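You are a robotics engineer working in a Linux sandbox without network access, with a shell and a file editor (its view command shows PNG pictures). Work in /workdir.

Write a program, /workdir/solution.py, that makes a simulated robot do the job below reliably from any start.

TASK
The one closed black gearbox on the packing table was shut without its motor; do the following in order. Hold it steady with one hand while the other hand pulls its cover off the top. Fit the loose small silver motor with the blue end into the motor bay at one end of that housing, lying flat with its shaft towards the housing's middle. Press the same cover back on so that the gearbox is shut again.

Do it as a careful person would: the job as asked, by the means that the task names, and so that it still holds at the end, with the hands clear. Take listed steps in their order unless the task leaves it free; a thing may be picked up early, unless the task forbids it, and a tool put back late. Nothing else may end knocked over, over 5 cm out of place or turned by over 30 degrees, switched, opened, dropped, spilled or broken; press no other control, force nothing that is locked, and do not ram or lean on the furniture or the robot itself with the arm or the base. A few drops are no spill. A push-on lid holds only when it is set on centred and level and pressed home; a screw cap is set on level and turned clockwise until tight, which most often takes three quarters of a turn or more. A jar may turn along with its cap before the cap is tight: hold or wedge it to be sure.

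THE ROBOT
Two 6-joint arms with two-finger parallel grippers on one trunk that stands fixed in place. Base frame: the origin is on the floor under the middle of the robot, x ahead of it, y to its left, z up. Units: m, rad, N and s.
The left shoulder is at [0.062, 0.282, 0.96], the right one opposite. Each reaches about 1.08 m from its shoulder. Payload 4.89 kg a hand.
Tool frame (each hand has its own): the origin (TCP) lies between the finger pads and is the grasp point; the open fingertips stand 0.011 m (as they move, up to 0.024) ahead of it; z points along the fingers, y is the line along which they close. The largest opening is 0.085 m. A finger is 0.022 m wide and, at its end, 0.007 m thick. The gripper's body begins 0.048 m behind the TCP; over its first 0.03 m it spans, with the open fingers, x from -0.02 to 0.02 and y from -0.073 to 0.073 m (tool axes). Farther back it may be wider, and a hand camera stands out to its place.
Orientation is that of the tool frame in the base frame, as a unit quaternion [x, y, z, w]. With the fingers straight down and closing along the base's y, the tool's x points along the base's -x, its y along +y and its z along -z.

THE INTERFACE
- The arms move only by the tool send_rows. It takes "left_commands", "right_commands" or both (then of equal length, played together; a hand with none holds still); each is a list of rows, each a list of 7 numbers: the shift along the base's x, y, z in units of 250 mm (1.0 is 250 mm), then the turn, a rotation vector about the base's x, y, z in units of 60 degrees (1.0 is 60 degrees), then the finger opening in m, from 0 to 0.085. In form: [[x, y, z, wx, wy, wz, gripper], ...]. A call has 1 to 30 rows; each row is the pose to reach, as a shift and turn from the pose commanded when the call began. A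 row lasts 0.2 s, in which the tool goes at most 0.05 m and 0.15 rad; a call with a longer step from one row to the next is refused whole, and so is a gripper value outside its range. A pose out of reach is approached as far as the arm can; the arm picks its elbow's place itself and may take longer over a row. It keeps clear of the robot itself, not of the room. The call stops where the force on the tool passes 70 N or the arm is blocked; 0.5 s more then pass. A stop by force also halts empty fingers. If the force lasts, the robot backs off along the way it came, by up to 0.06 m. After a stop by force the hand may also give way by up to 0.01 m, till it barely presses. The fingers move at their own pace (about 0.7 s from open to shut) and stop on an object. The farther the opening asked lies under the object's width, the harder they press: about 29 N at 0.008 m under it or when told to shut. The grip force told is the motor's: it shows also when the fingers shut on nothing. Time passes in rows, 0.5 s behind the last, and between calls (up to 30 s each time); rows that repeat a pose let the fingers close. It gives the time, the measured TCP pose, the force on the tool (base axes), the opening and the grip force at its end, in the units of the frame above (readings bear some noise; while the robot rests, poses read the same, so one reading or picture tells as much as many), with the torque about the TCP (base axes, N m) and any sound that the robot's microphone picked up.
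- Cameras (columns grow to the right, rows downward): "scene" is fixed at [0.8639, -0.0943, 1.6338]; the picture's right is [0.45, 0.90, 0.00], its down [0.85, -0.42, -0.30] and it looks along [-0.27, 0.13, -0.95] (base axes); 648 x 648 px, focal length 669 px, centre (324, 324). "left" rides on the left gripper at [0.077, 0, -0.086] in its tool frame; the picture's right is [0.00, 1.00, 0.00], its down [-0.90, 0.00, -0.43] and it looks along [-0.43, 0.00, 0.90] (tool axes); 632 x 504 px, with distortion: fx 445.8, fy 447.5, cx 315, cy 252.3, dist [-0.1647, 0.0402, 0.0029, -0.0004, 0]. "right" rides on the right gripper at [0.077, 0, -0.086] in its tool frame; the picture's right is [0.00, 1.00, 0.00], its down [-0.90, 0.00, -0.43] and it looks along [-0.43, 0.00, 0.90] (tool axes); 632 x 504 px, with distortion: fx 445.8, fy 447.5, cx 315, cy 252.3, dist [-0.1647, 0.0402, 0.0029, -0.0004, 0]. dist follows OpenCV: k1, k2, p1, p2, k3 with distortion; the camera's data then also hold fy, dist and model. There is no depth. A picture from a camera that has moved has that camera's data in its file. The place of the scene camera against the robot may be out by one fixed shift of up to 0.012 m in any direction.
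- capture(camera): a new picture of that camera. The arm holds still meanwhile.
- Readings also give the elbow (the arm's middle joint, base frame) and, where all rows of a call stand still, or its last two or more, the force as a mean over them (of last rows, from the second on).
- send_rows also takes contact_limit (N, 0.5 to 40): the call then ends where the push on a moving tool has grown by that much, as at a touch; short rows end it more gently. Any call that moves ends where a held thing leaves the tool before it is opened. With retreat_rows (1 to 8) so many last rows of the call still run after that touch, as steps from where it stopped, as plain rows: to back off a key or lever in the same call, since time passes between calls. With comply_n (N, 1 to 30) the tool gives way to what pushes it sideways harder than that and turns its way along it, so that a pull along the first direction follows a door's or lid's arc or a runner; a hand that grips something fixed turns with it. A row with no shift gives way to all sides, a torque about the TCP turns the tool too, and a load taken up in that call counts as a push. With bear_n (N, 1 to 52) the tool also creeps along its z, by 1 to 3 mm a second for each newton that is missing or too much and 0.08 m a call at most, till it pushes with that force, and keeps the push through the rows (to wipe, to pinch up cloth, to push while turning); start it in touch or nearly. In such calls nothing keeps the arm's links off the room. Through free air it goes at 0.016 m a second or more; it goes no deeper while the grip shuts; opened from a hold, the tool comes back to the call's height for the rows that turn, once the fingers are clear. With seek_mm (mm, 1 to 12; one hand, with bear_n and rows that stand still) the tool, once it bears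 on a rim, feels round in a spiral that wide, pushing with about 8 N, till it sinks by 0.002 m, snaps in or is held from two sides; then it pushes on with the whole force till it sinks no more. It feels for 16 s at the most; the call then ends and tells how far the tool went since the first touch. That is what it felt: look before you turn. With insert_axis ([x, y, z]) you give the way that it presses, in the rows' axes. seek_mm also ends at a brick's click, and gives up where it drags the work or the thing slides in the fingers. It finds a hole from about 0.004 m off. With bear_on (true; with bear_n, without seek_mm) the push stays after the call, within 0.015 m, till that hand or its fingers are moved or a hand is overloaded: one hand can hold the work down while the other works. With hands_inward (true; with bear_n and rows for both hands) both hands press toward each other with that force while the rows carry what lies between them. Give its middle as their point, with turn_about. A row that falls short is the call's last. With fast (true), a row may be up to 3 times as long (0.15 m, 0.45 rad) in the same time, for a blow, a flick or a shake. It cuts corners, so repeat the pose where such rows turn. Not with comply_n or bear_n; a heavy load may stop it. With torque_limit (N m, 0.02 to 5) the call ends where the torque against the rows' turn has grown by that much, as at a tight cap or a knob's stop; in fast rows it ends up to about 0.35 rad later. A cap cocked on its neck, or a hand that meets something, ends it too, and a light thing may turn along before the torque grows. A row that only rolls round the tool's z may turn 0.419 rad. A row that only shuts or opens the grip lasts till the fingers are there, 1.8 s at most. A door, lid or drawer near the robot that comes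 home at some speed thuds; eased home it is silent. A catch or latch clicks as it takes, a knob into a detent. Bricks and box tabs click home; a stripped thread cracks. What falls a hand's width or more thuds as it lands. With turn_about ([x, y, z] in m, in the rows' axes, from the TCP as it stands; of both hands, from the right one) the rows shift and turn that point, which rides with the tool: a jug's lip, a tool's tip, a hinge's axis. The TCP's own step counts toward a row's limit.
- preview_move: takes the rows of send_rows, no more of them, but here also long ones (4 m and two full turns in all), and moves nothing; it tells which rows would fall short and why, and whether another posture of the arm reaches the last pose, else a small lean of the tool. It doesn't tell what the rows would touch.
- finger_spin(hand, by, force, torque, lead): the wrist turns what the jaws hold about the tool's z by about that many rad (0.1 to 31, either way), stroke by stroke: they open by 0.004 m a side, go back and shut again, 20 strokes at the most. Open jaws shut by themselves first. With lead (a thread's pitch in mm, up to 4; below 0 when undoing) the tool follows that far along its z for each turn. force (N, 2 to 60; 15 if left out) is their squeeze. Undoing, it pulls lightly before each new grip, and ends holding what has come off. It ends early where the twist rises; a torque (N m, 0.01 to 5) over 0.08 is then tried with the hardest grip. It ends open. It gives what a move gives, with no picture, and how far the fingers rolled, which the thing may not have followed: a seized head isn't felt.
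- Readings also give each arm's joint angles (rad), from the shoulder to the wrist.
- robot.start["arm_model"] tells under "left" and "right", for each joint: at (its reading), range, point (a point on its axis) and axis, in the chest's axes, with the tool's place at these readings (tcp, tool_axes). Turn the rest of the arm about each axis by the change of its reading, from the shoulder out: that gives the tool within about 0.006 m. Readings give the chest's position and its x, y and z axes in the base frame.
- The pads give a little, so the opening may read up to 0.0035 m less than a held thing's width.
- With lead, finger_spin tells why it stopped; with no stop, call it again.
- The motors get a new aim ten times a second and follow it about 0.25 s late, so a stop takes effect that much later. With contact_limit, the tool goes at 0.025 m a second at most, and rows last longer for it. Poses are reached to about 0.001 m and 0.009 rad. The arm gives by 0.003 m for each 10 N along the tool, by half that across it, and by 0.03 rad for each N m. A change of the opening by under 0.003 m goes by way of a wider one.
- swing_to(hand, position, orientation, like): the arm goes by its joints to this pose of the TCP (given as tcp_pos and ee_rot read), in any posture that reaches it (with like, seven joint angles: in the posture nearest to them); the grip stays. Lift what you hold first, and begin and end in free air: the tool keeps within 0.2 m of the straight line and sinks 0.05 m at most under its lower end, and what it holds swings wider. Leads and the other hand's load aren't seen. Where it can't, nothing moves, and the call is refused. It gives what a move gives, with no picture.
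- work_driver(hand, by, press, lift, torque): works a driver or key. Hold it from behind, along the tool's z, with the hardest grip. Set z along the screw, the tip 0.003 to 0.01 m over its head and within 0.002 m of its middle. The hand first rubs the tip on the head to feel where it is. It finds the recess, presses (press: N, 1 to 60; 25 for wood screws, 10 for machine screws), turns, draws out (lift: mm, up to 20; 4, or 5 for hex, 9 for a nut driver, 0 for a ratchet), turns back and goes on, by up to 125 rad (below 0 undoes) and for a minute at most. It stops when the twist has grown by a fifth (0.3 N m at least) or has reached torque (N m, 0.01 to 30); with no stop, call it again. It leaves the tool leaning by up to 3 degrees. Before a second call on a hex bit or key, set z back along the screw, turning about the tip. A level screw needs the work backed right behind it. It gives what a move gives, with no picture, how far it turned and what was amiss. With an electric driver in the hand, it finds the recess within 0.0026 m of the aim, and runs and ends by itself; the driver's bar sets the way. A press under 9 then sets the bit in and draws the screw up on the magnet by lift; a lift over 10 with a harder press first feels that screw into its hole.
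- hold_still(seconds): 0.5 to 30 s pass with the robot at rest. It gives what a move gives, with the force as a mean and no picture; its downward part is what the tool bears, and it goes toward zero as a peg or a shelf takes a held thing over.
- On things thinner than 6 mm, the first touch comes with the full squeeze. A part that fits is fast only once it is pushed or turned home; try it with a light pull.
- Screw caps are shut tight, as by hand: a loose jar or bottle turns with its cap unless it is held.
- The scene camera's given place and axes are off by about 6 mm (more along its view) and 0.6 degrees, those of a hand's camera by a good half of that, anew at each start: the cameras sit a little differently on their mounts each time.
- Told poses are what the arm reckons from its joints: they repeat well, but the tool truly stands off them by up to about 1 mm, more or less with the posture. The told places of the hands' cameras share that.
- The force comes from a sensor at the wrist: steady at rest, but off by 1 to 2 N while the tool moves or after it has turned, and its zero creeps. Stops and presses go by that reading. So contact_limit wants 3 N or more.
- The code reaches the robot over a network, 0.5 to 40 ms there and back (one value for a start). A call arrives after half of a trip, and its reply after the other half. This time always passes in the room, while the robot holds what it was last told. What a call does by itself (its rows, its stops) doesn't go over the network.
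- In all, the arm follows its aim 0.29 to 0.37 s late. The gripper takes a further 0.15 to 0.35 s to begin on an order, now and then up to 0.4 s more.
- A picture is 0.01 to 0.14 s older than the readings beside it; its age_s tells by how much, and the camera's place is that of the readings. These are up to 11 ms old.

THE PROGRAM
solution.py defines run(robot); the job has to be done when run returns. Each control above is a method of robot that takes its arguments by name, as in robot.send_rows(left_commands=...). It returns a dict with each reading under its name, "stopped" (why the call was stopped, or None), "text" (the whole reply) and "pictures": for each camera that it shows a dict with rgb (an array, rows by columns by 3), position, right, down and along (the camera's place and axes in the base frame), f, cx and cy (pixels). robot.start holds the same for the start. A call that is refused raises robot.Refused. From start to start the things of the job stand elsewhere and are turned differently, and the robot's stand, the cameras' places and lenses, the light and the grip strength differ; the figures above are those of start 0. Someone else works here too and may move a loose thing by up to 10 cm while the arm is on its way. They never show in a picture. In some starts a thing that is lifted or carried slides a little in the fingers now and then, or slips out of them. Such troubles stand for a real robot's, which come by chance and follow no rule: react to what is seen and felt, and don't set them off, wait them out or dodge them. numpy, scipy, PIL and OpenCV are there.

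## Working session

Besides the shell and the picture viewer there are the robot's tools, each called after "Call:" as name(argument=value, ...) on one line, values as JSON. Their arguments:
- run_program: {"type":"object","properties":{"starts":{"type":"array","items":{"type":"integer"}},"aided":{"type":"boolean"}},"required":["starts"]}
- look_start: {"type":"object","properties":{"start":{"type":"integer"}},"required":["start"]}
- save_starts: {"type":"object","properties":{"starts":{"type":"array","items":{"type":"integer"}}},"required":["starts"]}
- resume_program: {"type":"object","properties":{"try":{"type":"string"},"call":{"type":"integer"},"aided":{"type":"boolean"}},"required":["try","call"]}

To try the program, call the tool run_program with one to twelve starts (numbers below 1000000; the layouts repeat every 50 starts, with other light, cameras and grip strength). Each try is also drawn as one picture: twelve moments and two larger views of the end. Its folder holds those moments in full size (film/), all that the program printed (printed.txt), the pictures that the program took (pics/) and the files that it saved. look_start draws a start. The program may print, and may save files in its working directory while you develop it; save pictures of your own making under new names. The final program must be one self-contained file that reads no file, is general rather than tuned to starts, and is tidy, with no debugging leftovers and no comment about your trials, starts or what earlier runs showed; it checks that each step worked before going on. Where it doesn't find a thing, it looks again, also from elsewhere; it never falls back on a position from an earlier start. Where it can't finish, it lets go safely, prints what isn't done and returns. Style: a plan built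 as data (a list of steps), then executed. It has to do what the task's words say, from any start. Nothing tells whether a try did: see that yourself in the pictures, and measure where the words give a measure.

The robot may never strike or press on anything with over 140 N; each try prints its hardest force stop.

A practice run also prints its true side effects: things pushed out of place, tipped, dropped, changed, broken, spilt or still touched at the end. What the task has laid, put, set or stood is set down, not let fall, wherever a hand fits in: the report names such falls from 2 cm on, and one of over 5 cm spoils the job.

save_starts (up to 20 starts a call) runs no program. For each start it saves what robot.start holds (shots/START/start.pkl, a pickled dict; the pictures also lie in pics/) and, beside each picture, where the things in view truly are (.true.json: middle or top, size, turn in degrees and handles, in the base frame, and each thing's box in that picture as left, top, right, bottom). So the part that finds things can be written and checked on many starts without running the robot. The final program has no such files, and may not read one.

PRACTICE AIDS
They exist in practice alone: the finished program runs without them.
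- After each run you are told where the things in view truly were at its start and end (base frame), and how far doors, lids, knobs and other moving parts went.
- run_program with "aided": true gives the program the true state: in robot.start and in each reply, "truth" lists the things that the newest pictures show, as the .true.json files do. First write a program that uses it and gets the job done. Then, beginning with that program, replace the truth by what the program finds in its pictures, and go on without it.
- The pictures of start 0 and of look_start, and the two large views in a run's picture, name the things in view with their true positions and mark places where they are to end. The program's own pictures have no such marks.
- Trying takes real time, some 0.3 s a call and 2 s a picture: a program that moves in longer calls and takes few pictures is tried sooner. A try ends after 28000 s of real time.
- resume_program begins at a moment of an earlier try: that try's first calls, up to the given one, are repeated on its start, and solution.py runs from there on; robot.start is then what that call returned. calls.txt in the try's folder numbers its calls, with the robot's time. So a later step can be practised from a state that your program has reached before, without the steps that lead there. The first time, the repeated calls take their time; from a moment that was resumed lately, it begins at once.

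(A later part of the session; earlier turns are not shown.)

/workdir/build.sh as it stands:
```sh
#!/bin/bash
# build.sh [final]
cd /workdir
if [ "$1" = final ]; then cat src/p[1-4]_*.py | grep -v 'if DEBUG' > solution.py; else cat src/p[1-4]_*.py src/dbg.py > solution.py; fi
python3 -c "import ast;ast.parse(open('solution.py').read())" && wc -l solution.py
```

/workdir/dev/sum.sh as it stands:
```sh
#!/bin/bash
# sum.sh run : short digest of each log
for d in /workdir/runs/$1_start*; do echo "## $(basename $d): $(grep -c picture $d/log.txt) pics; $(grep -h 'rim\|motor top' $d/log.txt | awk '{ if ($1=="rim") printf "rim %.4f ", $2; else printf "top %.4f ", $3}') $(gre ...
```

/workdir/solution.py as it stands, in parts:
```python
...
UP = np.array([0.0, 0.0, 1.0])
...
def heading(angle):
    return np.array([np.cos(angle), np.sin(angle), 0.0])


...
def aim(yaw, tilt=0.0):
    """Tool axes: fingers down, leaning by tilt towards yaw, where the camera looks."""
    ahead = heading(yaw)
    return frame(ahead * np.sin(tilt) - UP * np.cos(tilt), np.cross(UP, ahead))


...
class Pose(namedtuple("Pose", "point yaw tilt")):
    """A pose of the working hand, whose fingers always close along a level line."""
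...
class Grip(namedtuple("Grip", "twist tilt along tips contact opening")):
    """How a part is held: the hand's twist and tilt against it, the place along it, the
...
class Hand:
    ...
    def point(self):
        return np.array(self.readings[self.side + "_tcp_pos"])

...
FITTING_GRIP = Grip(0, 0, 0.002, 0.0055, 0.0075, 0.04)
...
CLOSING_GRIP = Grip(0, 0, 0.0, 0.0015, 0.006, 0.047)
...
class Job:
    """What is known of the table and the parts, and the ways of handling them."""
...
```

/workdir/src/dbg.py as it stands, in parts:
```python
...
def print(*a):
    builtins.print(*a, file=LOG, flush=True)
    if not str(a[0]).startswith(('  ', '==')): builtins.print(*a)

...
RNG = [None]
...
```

Call:
run_program(starts=[1002,1054,1106,1158,1210,1264,1316,1368], aided=true)

```text
start 1002: the program ran to its end; ended at 230 s after 152 calls; force stops 0; side effects: none; picture: runs/028_start1002/film.png
truly, at the start (base frame, m): closed gearbox middle [0.788, -0.131, 0.765], turned 45.0 degrees; toy motor middle [0.645, -0.013, 0.768], turned 82.0 degrees; motor bay top [0.76, -0.159, 0.762], turned 45.0 degrees; top left spares cabinet drawer middle [0.931, 0.148, 1.008], slid to 0.0 (shut 0.0, open 0.125); second left spares cabinet drawer middle [0.931, 0.148, 0.935], slid to 0.0 (shut 0.0, open 0.125); third left spares cabinet drawer middle [0.931, 0.148, 0.862], slid to 0.0 (shut 0.0, open 0.125); gearbox cover middle [0.788, -0.131, 0.776], turned 45.0 degrees; bottom left spares cabinet drawer middle [0.931, 0.148, 0.789], slid to 0.0 (shut 0.0, open 0.125); second second spares cabinet drawer middle [1.0, 0.079, 0.935], slid to 0.0 (shut 0.0, open 0.125); third second spares cabinet drawer middle [1.0, 0.079, 0.862], slid to 0.0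 (shut 0.0, open 0.125); bottom second spares cabinet drawer middle [1.0, 0.079, 0.789], slid to 0.0 (shut 0.0, open 0.125)
truly, at the end (base frame, m): closed gearbox middle [0.787, -0.134, 0.765], turned 45.0 degrees; toy motor middle [0.76, -0.161, 0.77], turned 45.0 degrees; motor bay top [0.759, -0.161, 0.762], turned 45.0 degrees; gearbox cover middle [0.787, -0.134, 0.776], turned 45.0 degrees; second second spares cabinet drawer middle [1.0, 0.079, 0.935], slid to 0.0 (shut 0.0, open 0.125); third second spares cabinet drawer middle [1.0, 0.079, 0.862], slid to 0.0 (shut 0.0, open 0.125); toothed rack middle [1.04, -0.019, 0.775], turned -29.0 degrees; second left spares cabinet drawer middle [0.931, 0.148, 0.935], slid to 0.0 (shut 0.0, open 0.125); third left spares cabinet drawer middle [0.931, 0.148, 0.862], slid to 0.0 (shut 0.0, open 0.125); third third spares cabinet drawer middle [1.069, 0.011, 0.862], slid to 0.0 (shut 0.0, open 0.125); bottom second spares cabinet drawer middle [1.0, 0.079, 0.789], slid to 0.0 (shut 0.0, open 0.125); top left spares cabinet drawer middle [0.931, 0.148, 1.008], slid to 0.0 (shut 0.0, open 0.125); bottom left spares cabinet drawer middle [0.931, 0.148, 0.789], slid to 0.0 (shut 0.0, open 0.125); bottom third spares cabinet drawer middle [1.069, 0.011, 0.789], slid to 0.0 (shut 0.0, open 0.125); third right spares cabinet drawer middle [1.137, -0.058, 0.862], slid to 0.0 (shut 0.0, open 0.125); bottom right spares cabinet drawer middle [1.137, -0.058, 0.789], slid to 0.0 (shut 0.0, open 0.125)
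truly, parts that move: top left spares cabinet drawer slides from 0 (shut) to 125 (open) mm: 0 at the start, 0 to 0 on the way, 0 at the end; second left spares cabinet drawer slides from 0 (shut) to 125 (open) mm: 0 at the start, 0 to 0 on the way, 0 at the end; third left spares cabinet drawer slides from 0 (shut) to 125 (open) mm: 0 at the start, 0 to 0 on the way, 0 at the end; bottom left spares cabinet drawer slides from 0 (shut) to 125 (open) mm: 0 at the start, 0 to 0 on the way, 0 at the end; second second spares cabinet drawer slides from 0 (shut) to 125 (open) mm: 0 at the start, 0 to 0 on the way, 0 at the end; third second spares cabinet drawer slides from 0 (shut) to 125 (open) mm: 0 at the start, 0 to 0 on the way, 0 at the end; bottom second spares cabinet drawer slides from 0 (shut) to 125 (open) mm: 0 at the start, 0 to 0 on the way, 0 at the end; third third spares cabinet drawer slides from 0 (shut) to 125 (open) mm: 0 at the start, 0 to 0 on the way, 0 at the end
The motor is fitted and the gearbox is shut.

start 1054: the program ran to its end; ended at 246 s after 156 calls; force stops 0; side effects: none; picture: runs/028_start1054/film.png
truly, at the start (base frame, m): closed gearbox middle [0.887, -0.18, 0.765], turned 45.0 degrees; toy motor middle [0.832, -0.099, 0.768], turned -26.0 degrees; motor bay top [0.86, -0.207, 0.762], turned 45.0 degrees; top left spares cabinet drawer middle [0.896, 0.183, 1.008], slid to 0.0 (shut 0.0, open 0.125); second left spares cabinet drawer middle [0.896, 0.183, 0.935], slid to 0.0 (shut 0.0, open 0.125); third left spares cabinet drawer middle [0.896, 0.183, 0.862], slid to 0.0 (shut 0.0, open 0.125); top second spares cabinet drawer middle [0.965, 0.115, 1.008], slid to 0.0 (shut 0.0, open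 0.125); second second spares cabinet drawer middle [0.965, 0.115, 0.935], slid to 0.0 (shut 0.0, open 0.125); bottom left spares cabinet drawer middle [0.896, 0.183, 0.789], slid to 0.0 (shut 0.0, open 0.125); gearbox cover middle [0.887, -0.18, 0.776], turned 45.0 degrees; third second spares cabinet drawer middle [0.965, 0.115, 0.862], slid to 0.0 (shut 0.0, open 0.125)
truly, at the end (base frame, m): closed gearbox middle [0.892, -0.177, 0.765], turned 45.0 degrees; toy motor middle [0.866, -0.204, 0.77], turned 46.0 degrees; motor bay top [0.865, -0.205, 0.762], turned 45.0 degrees; gearbox cover middle [0.892, -0.177, 0.776], turned 45.0 degrees; second right spares cabinet drawer middle [1.102, -0.023, 0.935], slid to 0.0 (shut 0.0, open 0.125); second third spares cabinet drawer middle [1.033, 0.046, 0.935], slid to 0.0 (shut 0.0, open 0.125); toothed rack middle [1.005, 0.016, 0.775], turned -29.0 degrees; third right spares cabinet drawer middle [1.102, -0.023, 0.862], slid to 0.0 (shut 0.0, open 0.125); third third spares cabinet drawer middle [1.033, 0.046, 0.862], slid to 0.0 (shut 0.0, open 0.125); top right spares cabinet drawer middle [1.102, -0.023, 1.008], slid to 0.0 (shut 0.0, open 0.125); top third spares cabinet drawer middle [1.033, 0.046, 1.008], slid to 0.0 (shut 0.0, open 0.125); bottom right spares cabinet drawer middle [1.102, -0.023, 0.789], slid to 0.0 (shut 0.0, open 0.125); bottom third spares cabinet drawer middle [1.033, 0.046, 0.789], slid to 0.0 (shut 0.0, open 0.125); toothed rack middle [1.033, 0.039, 0.775], turned -52.0 degrees; second second spares cabinet drawer middle [0.965, 0.115, 0.935], slid to 0.0 (shut 0.0, open 0.125); third second spares cabinet drawer middle [0.965, 0.115, 0.862], slid to 0.0 (shut 0.0, open 0.125)
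truly, parts that move: top left spares cabinet drawer slides from 0 (shut) to 125 (open) mm: 0 at the start, 0 to 0 on the way, 0 at the end; second left spares cabinet drawer slides from 0 (shut) to 125 (open) mm: 0 at the start, 0 to 0 on the way, 0 at the end; third left spares cabinet drawer slides from 0 (shut) to 125 (open) mm: 0 at the start, 0 to 0 on the way, 0 at the end; top second spares cabinet drawer slides from 0 (shut) to 125 (open) mm: 0 at the start, 0 to 0 on the way, 0 at the end; second second spares cabinet drawer slides from 0 (shut) to 125 (open) mm: 0 at the start, 0 to 0 on the way, 0 at the end; bottom left spares cabinet drawer slides from 0 (shut) to 125 (open) mm: 0 at the start, 0 to 0 on the way, 0 at the end; third second spares cabinet drawer slides from 0 (shut) to 125 (open) mm: 0 at the start, 0 to 0 on the way, 0 at the end; bottom second spares cabinet drawer slides from 0 (shut) to 125 (open) mm: 0 at the start, 0 to 0 on the way, 0 at the end
The motor is fitted and the gearbox is shut.

start 1106: the program ran to its end; ended at 220 s after 144 calls; force stops 0; side effects: none; picture: runs/028_start1106/film.png
truly, at the start (base frame, m): closed gearbox middle [0.835, -0.057, 0.765], turned 45.0 degrees; toy motor middle [0.651, 0.012, 0.768], turned 8.0 degrees; motor bay top [0.808, -0.085, 0.762], turned 45.0 degrees; second left spares cabinet drawer middle [0.896, 0.253, 0.935], slid to 0.0 (shut 0.0, open 0.125); third left spares cabinet drawer middle [0.896, 0.253, 0.862], slid to 0.0 (shut 0.0, open 0.125); bottom left spares cabinet drawer middle [0.896, 0.253, 0.789], slid to 0.0 (shut 0.0, open 0.125)
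truly, at the end (base frame, m): closed gearbox middle [0.836, -0.056, 0.765], turned 45.0 degrees; toy motor middle [0.809, -0.082, 0.77], turned 46.0 degrees; motor bay top [0.809, -0.083, 0.762], turned 45.0 degrees; gearbox cover middle [0.836, -0.056, 0.776], turned 45.0 degrees; second third spares cabinet drawer middle [1.033, 0.116, 0.935], slid to 0.0 (shut 0.0, open 0.125); toothed rack middle [1.005, 0.087, 0.775], turned -29.0 degrees; third third spares cabinet drawer middle [1.033, 0.116, 0.862], slid to 0.0 (shut 0.0, open 0.125); second second spares cabinet drawer middle [0.965, 0.185, 0.935], slid to 0.0 (shut 0.0, open 0.125); third second spares cabinet drawer middle [0.965, 0.185, 0.862], slid to 0.0 (shut 0.0, open 0.125); third right spares cabinet drawer middle [1.102, 0.048, 0.862], slid to 0.0 (shut 0.0, open 0.125); bottom third spares cabinet drawer middle [1.033, 0.116, 0.789], slid to 0.0 (shut 0.0, open 0.125); toothed rack middle [1.033, 0.11, 0.775], turned -52.0 degrees; bottom second spares cabinet drawer middle [0.965, 0.185, 0.789], slid to 0.0 (shut 0.0, open 0.125); bottom right spares cabinet drawer middle [1.102, 0.048, 0.789], slid to 0.0 (shut 0.0, open 0.125); second left spares cabinet drawer middle [0.896, 0.253, 0.935], slid to 0.0 (shut 0.0, open 0.125); third left spares cabinet drawer middle [0.896, 0.253, 0.862], slid to 0.0 (shut 0.0, open 0.125)
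truly, parts that move: second left spares cabinet drawer slides from 0 (shut) to 125 (open) mm: 0 at the start, 0 to 0 on the way, 0 at the end; third left spares cabinet drawer slides from 0 (shut) to 125 (open) mm: 0 at the start, 0 to 0 on the way, 0 at the end; bottom left spares cabinet drawer slides from 0 (shut) to 125 (open) mm: 0 at the start, 0 to 0 on the way, 0 at the end; top left spares cabinet drawer slides from 0 (shut) to 125 (open) mm: 0 at the start, 0 to 0 on the way, 0 at the end; second second spares cabinet drawer slides from 0 (shut) to 125 (open) mm: 0 at the start, 0 to 0 on the way, 0 at the end; third second spares cabinet drawer slides from 0 (shut) to 125 (open) mm: 0 at the start, 0 to 0 on the way, 0 at the end; bottom second spares cabinet drawer slides from 0 (shut) to 125 (open) mm: 0 at the start, 0 to 0 on the way, 0 at the end; second third spares cabinet drawer slides from 0 (shut) to 125 (open) mm: 0 at the start, 0 to 0 on the way, 0 at the end
The motor is fitted and the gearbox is shut.

start 1158: the program ran to its end; ended at 251 s after 153 calls; force stops 0; side effects: none; picture: runs/028_start1158/film.png
truly, at the start (base frame, m): closed gearbox middle [0.986, -0.207, 0.765], turned 45.0 degrees; toy motor middle [0.885, -0.156, 0.768], turned -101.0 degrees; motor bay top [0.958, -0.235, 0.762], turned 45.0 degrees; top left spares cabinet drawer middle [0.967, 0.183, 1.008], slid to 0.0 (shut 0.0, open 0.125); second left spares cabinet drawer middle [0.967, 0.183, 0.935], slid to 0.0 (shut 0.0, open 0.125)
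truly, at the end (base frame, m): closed gearbox middle [0.988, -0.203, 0.765], turned 45.0 degrees; toy motor middle [0.962, -0.23, 0.77], turned 45.0 degrees; motor bay top [0.961, -0.23, 0.762], turned 45.0 degrees; gearbox cover middle [0.988, -0.203, 0.776], turned 45.0 degrees; third right spares cabinet drawer middle [1.173, -0.023, 0.862], slid to 0.0 (shut 0.0, open 0.125); toothed rack middle [1.076, 0.016, 0.775], turned -29.0 degrees; second third spares cabinet drawer middle [1.104, 0.046, 0.935], slid to 0.0 (shut 0.0, open 0.125); third third spares cabinet drawer middle [1.104, 0.046, 0.862], slid to 0.0 (shut 0.0, open 0.125); top third spares cabinet drawer middle [1.104, 0.046, 1.008], slid to 0.0 (shut 0.0, open 0.125); bottom right spares cabinet drawer middle [1.173, -0.023, 0.789], slid to 0.0 (shut 0.0, open 0.125); bottom third spares cabinet drawer middle [1.104, 0.046, 0.789], slid to 0.0 (shut 0.0, open 0.125); toothed rack middle [1.103, 0.039, 0.775], turned -52.0 degrees; second second spares cabinet drawer middle [1.035, 0.115, 0.935], slid to 0.0 (shut 0.0, open 0.125); third second spares cabinet drawer middle [1.035, 0.115, 0.862], slid to 0.0 (shut 0.0, open 0.125); top second spares cabinet drawer middle [1.035, 0.115, 1.008], slid to 0.0 (shut 0.0, open 0.125); toothed rack middle [1.131, 0.063, 0.775], turned -46.0 degrees
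truly, parts that move: top left spares cabinet drawer slides from 0 (shut) to 125 (open) mm: 0 at the start, 0 to 0 on the way, 0 at the end; second left spares cabinet drawer slides from 0 (shut) to 125 (open) mm: 0 at the start, 0 to 0 on the way, 0 at the end; third left spares cabinet drawer slides from 0 (shut) to 125 (open) mm: 0 at the start, 0 to 0 on the way, 0 at the end; bottom left spares cabinet drawer slides from 0 (shut) to 125 (open) mm: 0 at the start, 0 to 0 on the way, 0 at the end; second second spares cabinet drawer slides from 0 (shut) to 125 (open) mm: 0 at the start, 0 to 0 on the way, 0 at the end; top second spares cabinet drawer slides from 0 (shut) to 125 (open) mm: 0 at the start, 0 to 0 on the way, 0 at the end; third second spares cabinet drawer slides from 0 (shut) to 125 (open) mm: 0 at the start, 0 to 0 on the way, 0 at the end; bottom second spares cabinet drawer slides from 0 (shut) to 125 (open) mm: 0 at the start, 0 to 0 on the way, 0 at the end
The motor is fitted and the gearbox is shut.

start 1210: the program ran to its end; ended at 253 s after 164 calls; force stops 0; side effects: none; picture: runs/028_start1210/film.png
truly, at the start (base frame, m): closed gearbox middle [0.717, -0.01, 0.765], turned 45.0 degrees; toy motor middle [0.618, 0.15, 0.768], turned 159.0 degrees; motor bay top [0.69, -0.037, 0.762], turned 45.0 degrees; gearbox cover middle [0.717, -0.01, 0.776], turned 45.0 degrees; top left spares cabinet drawer middle [0.896, 0.183, 1.008], slid to 0.0 (shut 0.0, open 0.125); second left spares cabinet drawer middle [0.896, 0.183, 0.935], slid to 0.0 (shut 0.0, open 0.125); third left spares cabinet drawer middle [0.896, 0.183, 0.862], slid to 0.0 (shut 0.0, open 0.125); bottom left spares cabinet drawer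 middle [0.896, 0.183, 0.789], slid to 0.0 (shut 0.0, open 0.125)
truly, at the end (base frame, m): closed gearbox middle [0.722, -0.008, 0.765], turned 45.0 degrees; toy motor middle [0.695, -0.035, 0.77], turned 45.0 degrees; motor bay top [0.694, -0.036, 0.762], turned 45.0 degrees; gearbox cover middle [0.722, -0.008, 0.776], turned 45.0 degrees; second left spares cabinet drawer middle [0.896, 0.183, 0.935], slid to 0.0 (shut 0.0, open 0.125); third left spares cabinet drawer middle [0.896, 0.183, 0.862], slid to 0.0 (shut 0.0, open 0.125); second second spares cabinet drawer middle [0.965, 0.114, 0.935], slid to 0.0 (shut 0.0, open 0.125); top left spares cabinet drawer middle [0.896, 0.183, 1.008], slid to 0.0 (shut 0.0, open 0.125); third second spares cabinet drawer middle [0.965, 0.114, 0.862], slid to 0.0 (shut 0.0, open 0.125); top second spares cabinet drawer middle [0.965, 0.114, 1.008], slid to 0.0 (shut 0.0, open 0.125); bottom left spares cabinet drawer middle [0.896, 0.183, 0.789], slid to 0.0 (shut 0.0, open 0.125); bottom second spares cabinet drawer middle [0.965, 0.114, 0.789], slid to 0.0 (shut 0.0, open 0.125); second third spares cabinet drawer middle [1.033, 0.046, 0.935], slid to 0.0 (shut 0.0, open 0.125); third third spares cabinet drawer middle [1.033, 0.046, 0.862], slid to 0.0 (shut 0.0, open 0.125); top third spares cabinet drawer middle [1.033, 0.046, 1.008], slid to 0.0 (shut 0.0, open 0.125); bottom third spares cabinet drawer middle [1.033, 0.046, 0.789], slid to 0.0 (shut 0.0, open 0.125)
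truly, parts that move: top left spares cabinet drawer slides from 0 (shut) to 125 (open) mm: 0 at the start, 0 to 0 on the way, 0 at the end; second left spares cabinet drawer slides from 0 (shut) to 125 (open) mm: 0 at the start, 0 to 0 on the way, 0 at the end; third left spares cabinet drawer slides from 0 (shut) to 125 (open) mm: 0 at the start, 0 to 0 on the way, 0 at the end; bottom left spares cabinet drawer slides from 0 (shut) to 125 (open) mm: 0 at the start, 0 to 0 on the way, 0 at the end; second second spares cabinet drawer slides from 0 (shut) to 125 (open) mm: 0 at the start, 0 to 0 on the way, 0 at the end; top second spares cabinet drawer slides from 0 (shut) to 125 (open) mm: 0 at the start, 0 to 0 on the way, 0 at the end; third second spares cabinet drawer slides from 0 (shut) to 125 (open) mm: 0 at the start, 0 to 0 on the way, 0 at the end; bottom second spares cabinet drawer slides from 0 (shut) to 125 (open) mm: 0 at the start, 0 to 0 on the way, 0 at the end
The motor is fitted and the gearbox is shut.

start 1264: the program ran to its end; ended at 243 s after 150 calls; force stops 0; side effects: none; picture: runs/028_start1264/film.png
truly, at the start (base frame, m): closed gearbox middle [0.831, -0.123, 0.765], turned 45.0 degrees; toy motor middle [0.731, -0.059, 0.768], turned -137.0 degrees; motor bay top [0.803, -0.151, 0.762], turned 45.0 degrees; top left spares cabinet drawer middle [0.896, 0.183, 1.008], slid to 0.0 (shut 0.0, open 0.125); second left spares cabinet drawer middle [0.896, 0.183, 0.935], slid to 0.0 (shut 0.0, open 0.125); third left spares cabinet drawer middle [0.896, 0.183, 0.862], slid to 0.0 (shut 0.0, open 0.125); top second spares cabinet drawer middle [0.965, 0.115, 1.008], slid to 0.0 (shut 0.0, open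 0.125); bottom left spares cabinet drawer middle [0.896, 0.183, 0.789], slid to 0.0 (shut 0.0, open 0.125); second second spares cabinet drawer middle [0.965, 0.115, 0.935], slid to 0.0 (shut 0.0, open 0.125); third second spares cabinet drawer middle [0.965, 0.115, 0.862], slid to 0.0 (shut 0.0, open 0.125); bottom second spares cabinet drawer middle [0.965, 0.115, 0.789], slid to 0.0 (shut 0.0, open 0.125); second third spares cabinet drawer middle [1.033, 0.046, 0.935], slid to 0.0 (shut 0.0, open 0.125); third third spares cabinet drawer middle [1.033, 0.046, 0.862], slid to 0.0 (shut 0.0, open 0.125); gearbox cover middle [0.831, -0.123, 0.776], turned 45.0 degrees
truly, at the end (base frame, m): closed gearbox middle [0.832, -0.12, 0.765], turned 45.0 degrees; toy motor middle [0.806, -0.146, 0.77], turned 46.0 degrees; motor bay top [0.805, -0.147, 0.762], turned 45.0 degrees; gearbox cover middle [0.832, -0.12, 0.776], turned 45.0 degrees; second third spares cabinet drawer middle [1.033, 0.046, 0.935], slid to 0.0 (shut 0.0, open 0.125); toothed rack middle [1.005, 0.016, 0.775], turned -29.0 degrees; third third spares cabinet drawer middle [1.033, 0.046, 0.862], slid to 0.0 (shut 0.0, open 0.125); second second spares cabinet drawer middle [0.965, 0.115, 0.935], slid to 0.0 (shut 0.0, open 0.125); third second spares cabinet drawer middle [0.965, 0.115, 0.862], slid to 0.0 (shut 0.0, open 0.125); top second spares cabinet drawer middle [0.965, 0.115, 1.008], slid to 0.0 (shut 0.0, open 0.125); bottom third spares cabinet drawer middle [1.033, 0.046, 0.789], slid to 0.0 (shut 0.0, open 0.125); third right spares cabinet drawer middle [1.102, -0.023, 0.862], slid to 0.0 (shut 0.0, open 0.125); toothed rack middle [1.033, 0.039, 0.775], turned -52.0 degrees;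 bottom second spares cabinet drawer middle [0.965, 0.115, 0.789], slid to 0.0 (shut 0.0, open 0.125); second left spares cabinet drawer middle [0.896, 0.183, 0.935], slid to 0.0 (shut 0.0, open 0.125); bottom right spares cabinet drawer middle [1.102, -0.023, 0.789], slid to 0.0 (shut 0.0, open 0.125)
truly, parts that move: top left spares cabinet drawer slides from 0 (shut) to 125 (open) mm: 0 at the start, 0 to 0 on the way, 0 at the end; second left spares cabinet drawer slides from 0 (shut) to 125 (open) mm: 0 at the start, 0 to 0 on the way, 0 at the end; third left spares cabinet drawer slides from 0 (shut) to 125 (open) mm: 0 at the start, 0 to 0 on the way, 0 at the end; top second spares cabinet drawer slides from 0 (shut) to 125 (open) mm: 0 at the start, 0 to 0 on the way, 0 at the end; bottom left spares cabinet drawer slides from 0 (shut) to 125 (open) mm: 0 at the start, 0 to 0 on the way, 0 at the end; second second spares cabinet drawer slides from 0 (shut) to 125 (open) mm: 0 at the start, 0 to 0 on the way, 0 at the end; third second spares cabinet drawer slides from 0 (shut) to 125 (open) mm: 0 at the start, 0 to 0 on the way, 0 at the end; bottom second spares cabinet drawer slides from 0 (shut) to 125 (open) mm: 0 at the start, 0 to 0 on the way, 0 at the end
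The motor is fitted and the gearbox is shut.

start 1316: the program ran to its end; ended at 264 s after 163 calls; force stops 0; side effects: none; picture: runs/028_start1316/film.png
truly, at the start (base frame, m): closed gearbox middle [0.746, 0.032, 0.765], turned 45.0 degrees; toy motor middle [0.829, 0.127, 0.768], turned -114.0 degrees; motor bay top [0.719, 0.004, 0.762], turned 45.0 degrees; gearbox cover middle [0.746, 0.032, 0.776], turned 45.0 degrees; top left spares cabinet drawer middle [0.932, 0.218, 1.008], slid to 0.0 (shut 0.0, open 0.125); second left spares cabinet drawer middle [0.932, 0.218, 0.935], slid to 0.0 (shut 0.0, open 0.125); third left spares cabinet drawer middle [0.932, 0.218, 0.862], slid to 0.0 (shut 0.0, open 0.125)
truly, at the end (base frame, m): closed gearbox middle [0.747, 0.035, 0.765], turned 46.0 degrees; toy motor middle [0.721, 0.008, 0.77], turned 45.0 degrees; motor bay top [0.72, 0.008, 0.762], turned 46.0 degrees; gearbox cover middle [0.747, 0.035, 0.776], turned 46.0 degrees; second left spares cabinet drawer middle [0.932, 0.218, 0.935], slid to 0.0 (shut 0.0, open 0.125); third left spares cabinet drawer middle [0.932, 0.218, 0.862], slid to 0.0 (shut 0.0, open 0.125); top left spares cabinet drawer middle [0.932, 0.218, 1.008], slid to 0.0 (shut 0.0, open 0.125); second second spares cabinet drawer middle [1.0, 0.149, 0.935], slid to 0.0 (shut 0.0, open 0.125); third second spares cabinet drawer middle [1.0, 0.149, 0.862], slid to 0.0 (shut 0.0, open 0.125); bottom left spares cabinet drawer middle [0.932, 0.218, 0.789], slid to 0.0 (shut 0.0, open 0.125); top second spares cabinet drawer middle [1.0, 0.149, 1.008], slid to 0.0 (shut 0.0, open 0.125); bottom second spares cabinet drawer middle [1.0, 0.149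, 0.789], slid to 0.0 (shut 0.0, open 0.125); third third spares cabinet drawer middle [1.069, 0.081, 0.862], slid to 0.0 (shut 0.0, open 0.125); bottom third spares cabinet drawer middle [1.069, 0.081, 0.789], slid to 0.0 (shut 0.0, open 0.125); third right spares cabinet drawer middle [1.137, 0.012, 0.862], slid to 0.0 (shut 0.0, open 0.125); bottom right spares cabinet drawer middle [1.137, 0.012, 0.789], slid to 0.0 (shut 0.0, open 0.125)
truly, parts that move: top left spares cabinet drawer slides from 0 (shut) to 125 (open) mm: 0 at the start, 0 to 0 on the way, 0 at the end; second left spares cabinet drawer slides from 0 (shut) to 125 (open) mm: 0 at the start, 0 to 0 on the way, 0 at the end; third left spares cabinet drawer slides from 0 (shut) to 125 (open) mm: 0 at the start, 0 to 0 on the way, 0 at the end; bottom left spares cabinet drawer slides from 0 (shut) to 125 (open) mm: 0 at the start, 0 to 0 on the way, 0 at the end; second second spares cabinet drawer slides from 0 (shut) to 125 (open) mm: 0 at the start, 0 to 0 on the way, 0 at the end; top second spares cabinet drawer slides from 0 (shut) to 125 (open) mm: 0 at the start, 0 to 0 on the way, 0 at the end; third second spares cabinet drawer slides from 0 (shut) to 125 (open) mm: 0 at the start, 0 to 0 on the way, 0 at the end; bottom second spares cabinet drawer slides from 0 (shut) to 125 (open) mm: 0 at the start, 0 to 0 on the way, 0 at the end
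The motor is fitted and the gearbox is shut.

start 1368: the program ran to its end; ended at 277 s after 177 calls; force stops 0; side effects: none; picture: runs/028_start1368/film.png
truly, at the start (base frame, m): closed gearbox middle [0.747, -0.039, 0.765], turned 45.0 degrees; toy motor middle [0.829, -0.044, 0.768], turned -128.0 degrees; motor bay top [0.719, -0.067, 0.762], turned 45.0 degrees; top left spares cabinet drawer middle [0.896, 0.183, 1.008], slid to 0.0 (shut 0.0, open 0.125); second left spares cabinet drawer middle [0.896, 0.183, 0.935], slid to 0.0 (shut 0.0, open 0.125); third left spares cabinet drawer middle [0.896, 0.183, 0.862], slid to 0.0 (shut 0.0, open 0.125); gearbox cover middle [0.747, -0.039, 0.776], turned 45.0 degrees; top second spares cabinet drawer middle [0.965, 0.115, 1.008], slid to 0.0 (shut 0.0, open 0.125); second second spares cabinet drawer middle [0.965, 0.115, 0.935], slid to 0.0 (shut 0.0, open 0.125); bottom left spares cabinet drawer middle [0.896, 0.183, 0.789], slid to 0.0 (shut 0.0, open 0.125); third second spares cabinet drawer middle [0.965, 0.115, 0.862], slid to 0.0 (shut 0.0, open 0.125); bottom second spares cabinet drawer middle [0.965, 0.115, 0.789], slid to 0.0 (shut 0.0, open 0.125)
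truly, at the end (base frame, m): closed gearbox middle [0.749, -0.039, 0.765], turned 45.0 degrees; motor bay top [0.722, -0.066, 0.762], turned 45.0 degrees; gearbox cover middle [0.749, -0.039, 0.776], turned 45.0 degrees; second second spares cabinet drawer middle [0.965, 0.115, 0.935], slid to 0.0 (shut 0.0, open 0.125); second left spares cabinet drawer middle [0.896, 0.183, 0.935], slid to 0.0 (shut 0.0, open 0.125); third second spares cabinet drawer middle [0.965, 0.115, 0.862], slid to 0.0 (shut 0.0, open 0.125); third left spares cabinet drawer middle [0.896, 0.183, 0.862], slid to 0.0 (shut 0.0, open 0.125); top second spares cabinet drawer middle [0.965, 0.115, 1.008], slid to 0.0 (shut 0.0, open 0.125); top left spares cabinet drawer middle [0.896, 0.183, 1.008], slid to 0.0 (shut 0.0, open 0.125); bottom second spares cabinet drawer middle [0.965, 0.115, 0.789], slid to 0.0 (shut 0.0, open 0.125); bottom left spares cabinet drawer middle [0.896, 0.183, 0.789], slid to 0.0 (shut 0.0, open 0.125); second third spares cabinet drawer middle [1.033, 0.046, 0.935], slid to 0.0 (shut 0.0, open 0.125); third third spares cabinet drawer middle [1.033, 0.046, 0.862], slid to 0.0 (shut 0.0, open 0.125); bottom third spares cabinet drawer middle [1.033, 0.046, 0.789], slid to 0.0 (shut 0.0, open 0.125); third right spares cabinet drawer middle [1.102, -0.023, 0.862], slid to 0.0 (shut 0.0, open 0.125); bottom right spares cabinet drawer middle [1.102, -0.023, 0.789], slid to 0.0 (shut 0.0, open 0.125)
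truly, parts that move: top left spares cabinet drawer slides from 0 (shut) to 125 (open) mm: 0 at the start, 0 to 0 on the way, 0 at the end; second left spares cabinet drawer slides from 0 (shut) to 125 (open) mm: 0 at the start, 0 to 0 on the way, 0 at the end; third left spares cabinet drawer slides from 0 (shut) to 125 (open) mm: 0 at the start, 0 to 0 on the way, 0 at the end; top second spares cabinet drawer slides from 0 (shut) to 125 (open) mm: 0 at the start, 0 to 0 on the way, 0 at the end; second second spares cabinet drawer slides from 0 (shut) to 125 (open) mm: 0 at the start, 0 to 0 on the way, 0 at the end; bottom left spares cabinet drawer slides from 0 (shut) to 125 (open) mm: 0 at the start, 0 to 0 on the way, 0 at the end; third second spares cabinet drawer slides from 0 (shut) to 125 (open) mm: 0 at the start, 0 to 0 on the way, 0 at the end; bottom second spares cabinet drawer slides from 0 (shut) to 125 (open) mm: 0 at the start, 0 to 0 on the way, 0 at the end
Could not bring the gearbox to the holding hand: the gearbox slipped out of the fingers.
Could not pull the cover off: the cover slipped out of the fingers.
The motor is fitted and the gearbox is shut.
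```

```bash
cd /workdir; cp -r src bak/src_028; dev/sum.sh 028 | cut -c1-200; grep -v 'cand\|picture\|slide' runs/028_start1368/log.txt | sed -n '13,200p' | cut -c1-170 | grep -v '^==' | head -60
```

```text
## 028_start1002: 21 pics; rim 0.0113 top 0.0172  p0.5  t3.5  5 grasps
## 028_start1054: 21 pics; rim 0.0110 top 0.0170  p0.5  t3.2  5 grasps
## 028_start1106: 21 pics; rim 0.0112 top 0.0172  p0.5  t4.9  5 grasps
## 028_start1158: 20 pics; rim 0.0111 top 0.0171  p0.5  t7.0  5 grasps
## 028_start1210: 23 pics; rim 0.0113 top 0.0172  p0.5  t4.6  6 grasps
## 028_start1264: 21 pics; rim 0.0112 top 0.0169  p0.5  t4.0  5 grasps
## 028_start1316: 23 pics; rim 0.0109 top 0.0168  p0.5  t3.5  6 grasps
## 028_start1368: 24 pics; rim 0.0113 top 0.0172  p0.5  t3.4  6 grasps
   >> 69.0 right stopped in row 8 (right hand): the held thing left the tool; the commanded pose is now the measured one [0.6781 0.066  0.8135] 0.0
Could not bring the gearbox to the holding hand: the gearbox slipped out of the fingers.
Could not pull the cover off: the cover slipped out of the fingers.
   >> 135.6 right stopped in row 1 (right hand): the held thing left the tool; the commanded pose is now the measured one [0.5294 0.2051 0.8131] 0.0
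   place gearbox [ 0.7475 -0.0413  0.761 ] 44.9 err [-1.3 -1.9] -0.1 tilt 0 z 0.765
   grasp gearbox [ 0.     0.    -0.01   0.003  0.012  0.05 ] 0.0259 err [-0.0001 -0.0001 -0.0003]
   carry gearbox
   >> 69.0 right stopped in row 8 (right hand): the held thing left the tool; the commanded pose is now the measured one [0.6781 0.066  0.8135] 0.0
Could not bring the gearbox to the holding hand: the gearbox slipped out of the fingers.
   place gearbox [ 0.7297 -0.0127  0.761 ] 47.8 err [-0.1 -1. ] -0.2 tilt 0 z 0.765
   place gearbox [ 0.7303 -0.0139  0.761 ] 47.9 err [-0.6 -2.2] -0.1 tilt 0 z 0.765
   grasp gearbox [ 0.     0.    -0.01   0.003  0.012  0.05 ] 0.0259 err [0.0006 0.0002 0.0001]
   carry gearbox
   >> 106.2 right stopped in row 6 (right hand): CONTACT's line [0.5759 0.2511 0.7878] 0.0259
   down gearbox 0.1
   place gearbox [0.5706 0.2567 0.761 ] 135.1 err [-2.7 -0.9] 0.1 tilt 0 z 0.765
   measure gearbox 1.0
   place gearbox [0.5684 0.2588 0.761 ] 135.1 err [ 0.3 -0.8] 0.1 tilt 0 z 0.765
   measure gearbox 1.0
   place gearbox [0.5683 0.2587 0.761 ] 135.1 err [ 0.3 -0.7] 0.1 tilt 0 z 0.765
   open? 0.5910931174089069 1.0
   blue 0.0 [0.5584 0.2228 0.773 ]
   grasp cover [0.    0.    0.038 0.002 0.006 0.045] 0.02 err [-0.      0.0003 -0.0002]
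   >> 133.4 right heard: pop [0.5409 0.2854 0.8171] 0.02
   pull [-0.1  0.3 -0.5] [-0.1 -0.1 -0.4] 0.02 0.02
   carry cover
Could not pull the cover off: the cover slipped out of the fingers.
   >> 135.6 right stopped in row 1 (right hand): the held thing left the tool; the commanded pose is now the measured one [0.5294 0.2051 0.8131] 0.0
   open? 1.0 0.5873015873015873
   blue 0.0 [0.6156 0.2235 0.773 ]
   measure housing 1.0
   place housing [0.568  0.2589 0.761 ] 135.2 err [1.3 0. ] 0.2 tilt 0 z 0.766
   place motor [ 0.8289 -0.0422  0.761 ] 231.1 err [ 2.9 -1.2] -0.9 tilt 0 z 0.768
   grasp motor [0.    0.    0.002 0.006 0.008 0.04 ] 0.0196 err [-0.0001  0.0001  0.    ]
   carry motor
   >> 184.4 right stopped in row 13 (right hand): CONTACT's lin [0.5985 0.2285 0.796 ] 0.0193
   rim 0.011300000000000143 [-0.0431  0.0001  0.035 ] 0.0193
   measure housing 1.0
   place housing [0.5685 0.2588 0.761 ] 135.3 err [ 1.  -0.2] 0.3 tilt 0 z 0.765
   >> 208.8 right stopped in row 12 (right hand): CONTACT's lin [0.5985 0.2301 0.8019] 0.0
   motor top 0.017200000000000056
   measure housing 1.0
   place housing [0.5685 0.259  0.761 ] 135.3 err [0.3 0.3] 0.3 tilt 0 z 0.766
   place cover [0.5593 0.19   0.761 ] 135.3 err [-0.2 -0.2] 0.3 tilt 0 z 0.765
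   place cover [0.5593 0.19   0.761 ] 135.4 err [-0.2 -0.2] 0.4 tilt 0 z 0.765
   grasp cover [0.    0.    0.    0.002 0.006 0.047] 0.0259 err [-0.0004 -0.0003 -0.0001]
   carry cover
   held [-0.4  0.   0.4 -0.8  0. ] 1.0
   >> 237.1 right heard: snap [0.5679 0.2597 0.7974] 0.0259
   press 0.5 [ 0.2 -0.2  0.6] [ 0.6 -4.5 12.2]
   tug 3.4 [ 2.  -2.1 -4.1]
   place gearbox [0.5706 0.2563 0.761 ] 135.4 err [-2.3  0.1] 0.4 tilt 0 z 0.765
   grasp gearbox [ 0.     0.    -0.01   0.003  0.012  0.05 ] 0.0259 err [-0.0002  0.0002 -0.0001]
   carry gearbox
   >> 271.4 right stopped in row 4 (right hand): CONTACT's line [ 0.7405 -0.0481  0.7901] 0.0259
   down gearbox 2.4
   place gearbox [ 0.7498 -0.0407  0.761 ] 44.9 err [-0.6 -1.8] -0.1 tilt 0 z 0.765
The motor is fitted and the gearbox is shut.
```

```bash
cd /workdir && grep -h -A2 'press .*\[' runs/02[1-8]_*/log.txt | grep tug | awk '{printf "%.1f ", $2}'; echo; cat >> src/dbg.py <<'EOF'

SKEW = {}
_grasp = Job.grasp
def dbg_grasp(self, part, grip, place, width=None):
    key = {id(CLOSING_GRIP): 'cover', id(FITTING_GRIP): 'motor'}.get(id(grip))
    if RNG[0] is None: RNG[0] = np.random.default_rng(int(self.table.corner.point[0] * 1e9) % 100000)
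    if not key or SKEW.get(key, 0) <= 0: return _grasp(self, part, grip, place, width)
    SKEW[key] -= 1
    tilt = np.radians(RNG[0].uniform(7, 14)) * RNG[0].choice([-1, 1])
    along, up = RNG[0].uniform(-0.005, 0.005), RNG[0].uniform(0, 0.002)
    print('   SKEW', key, round(np.degrees(tilt), 1), round(along * 1000, 1), round(up * 1000, 1))
    class Skewed(Grip):
        def pose(s, place):
            pose = Grip.pose(s, place)
            contact = pose.point + pose.axes @ (0, 0, 0.0237)
            return Pose(contact - aim(pose.yaw, tilt) @ (0, 0, 0.0237) + heading(pose.yaw) * along + UP * (up + (0.011 * abs(np.sin(tilt)) if key == 'cover' else 0)), pose.yaw, tilt)
    _grasp(self, part, Skewed(*grip), place, width)
    self.held = self.held._replace(grip=grip)
Job.grasp = dbg_grasp
EOF
sed -i "s/'drag\\\\|TRUTH/'SKEW\\\\|held\\\\|drag\\\\|TRUTH/" dev/sum.sh; grep -c SKEW dev/sum.sh; ./build.sh && echo "SKEW.update(cover=1, motor=1)" >> solution.py
```

```text
-0.5 3.9 3.6 5.8 4.8 5.6 5.8 5.5 5.7 4.6 5.0 -0.8 3.8 3.7 5.5 4.5 3.1 3.0 5.7 3.5 3.2 4.9 7.0 4.6 4.0 3.5 3.4 
1
1444 solution.py
```

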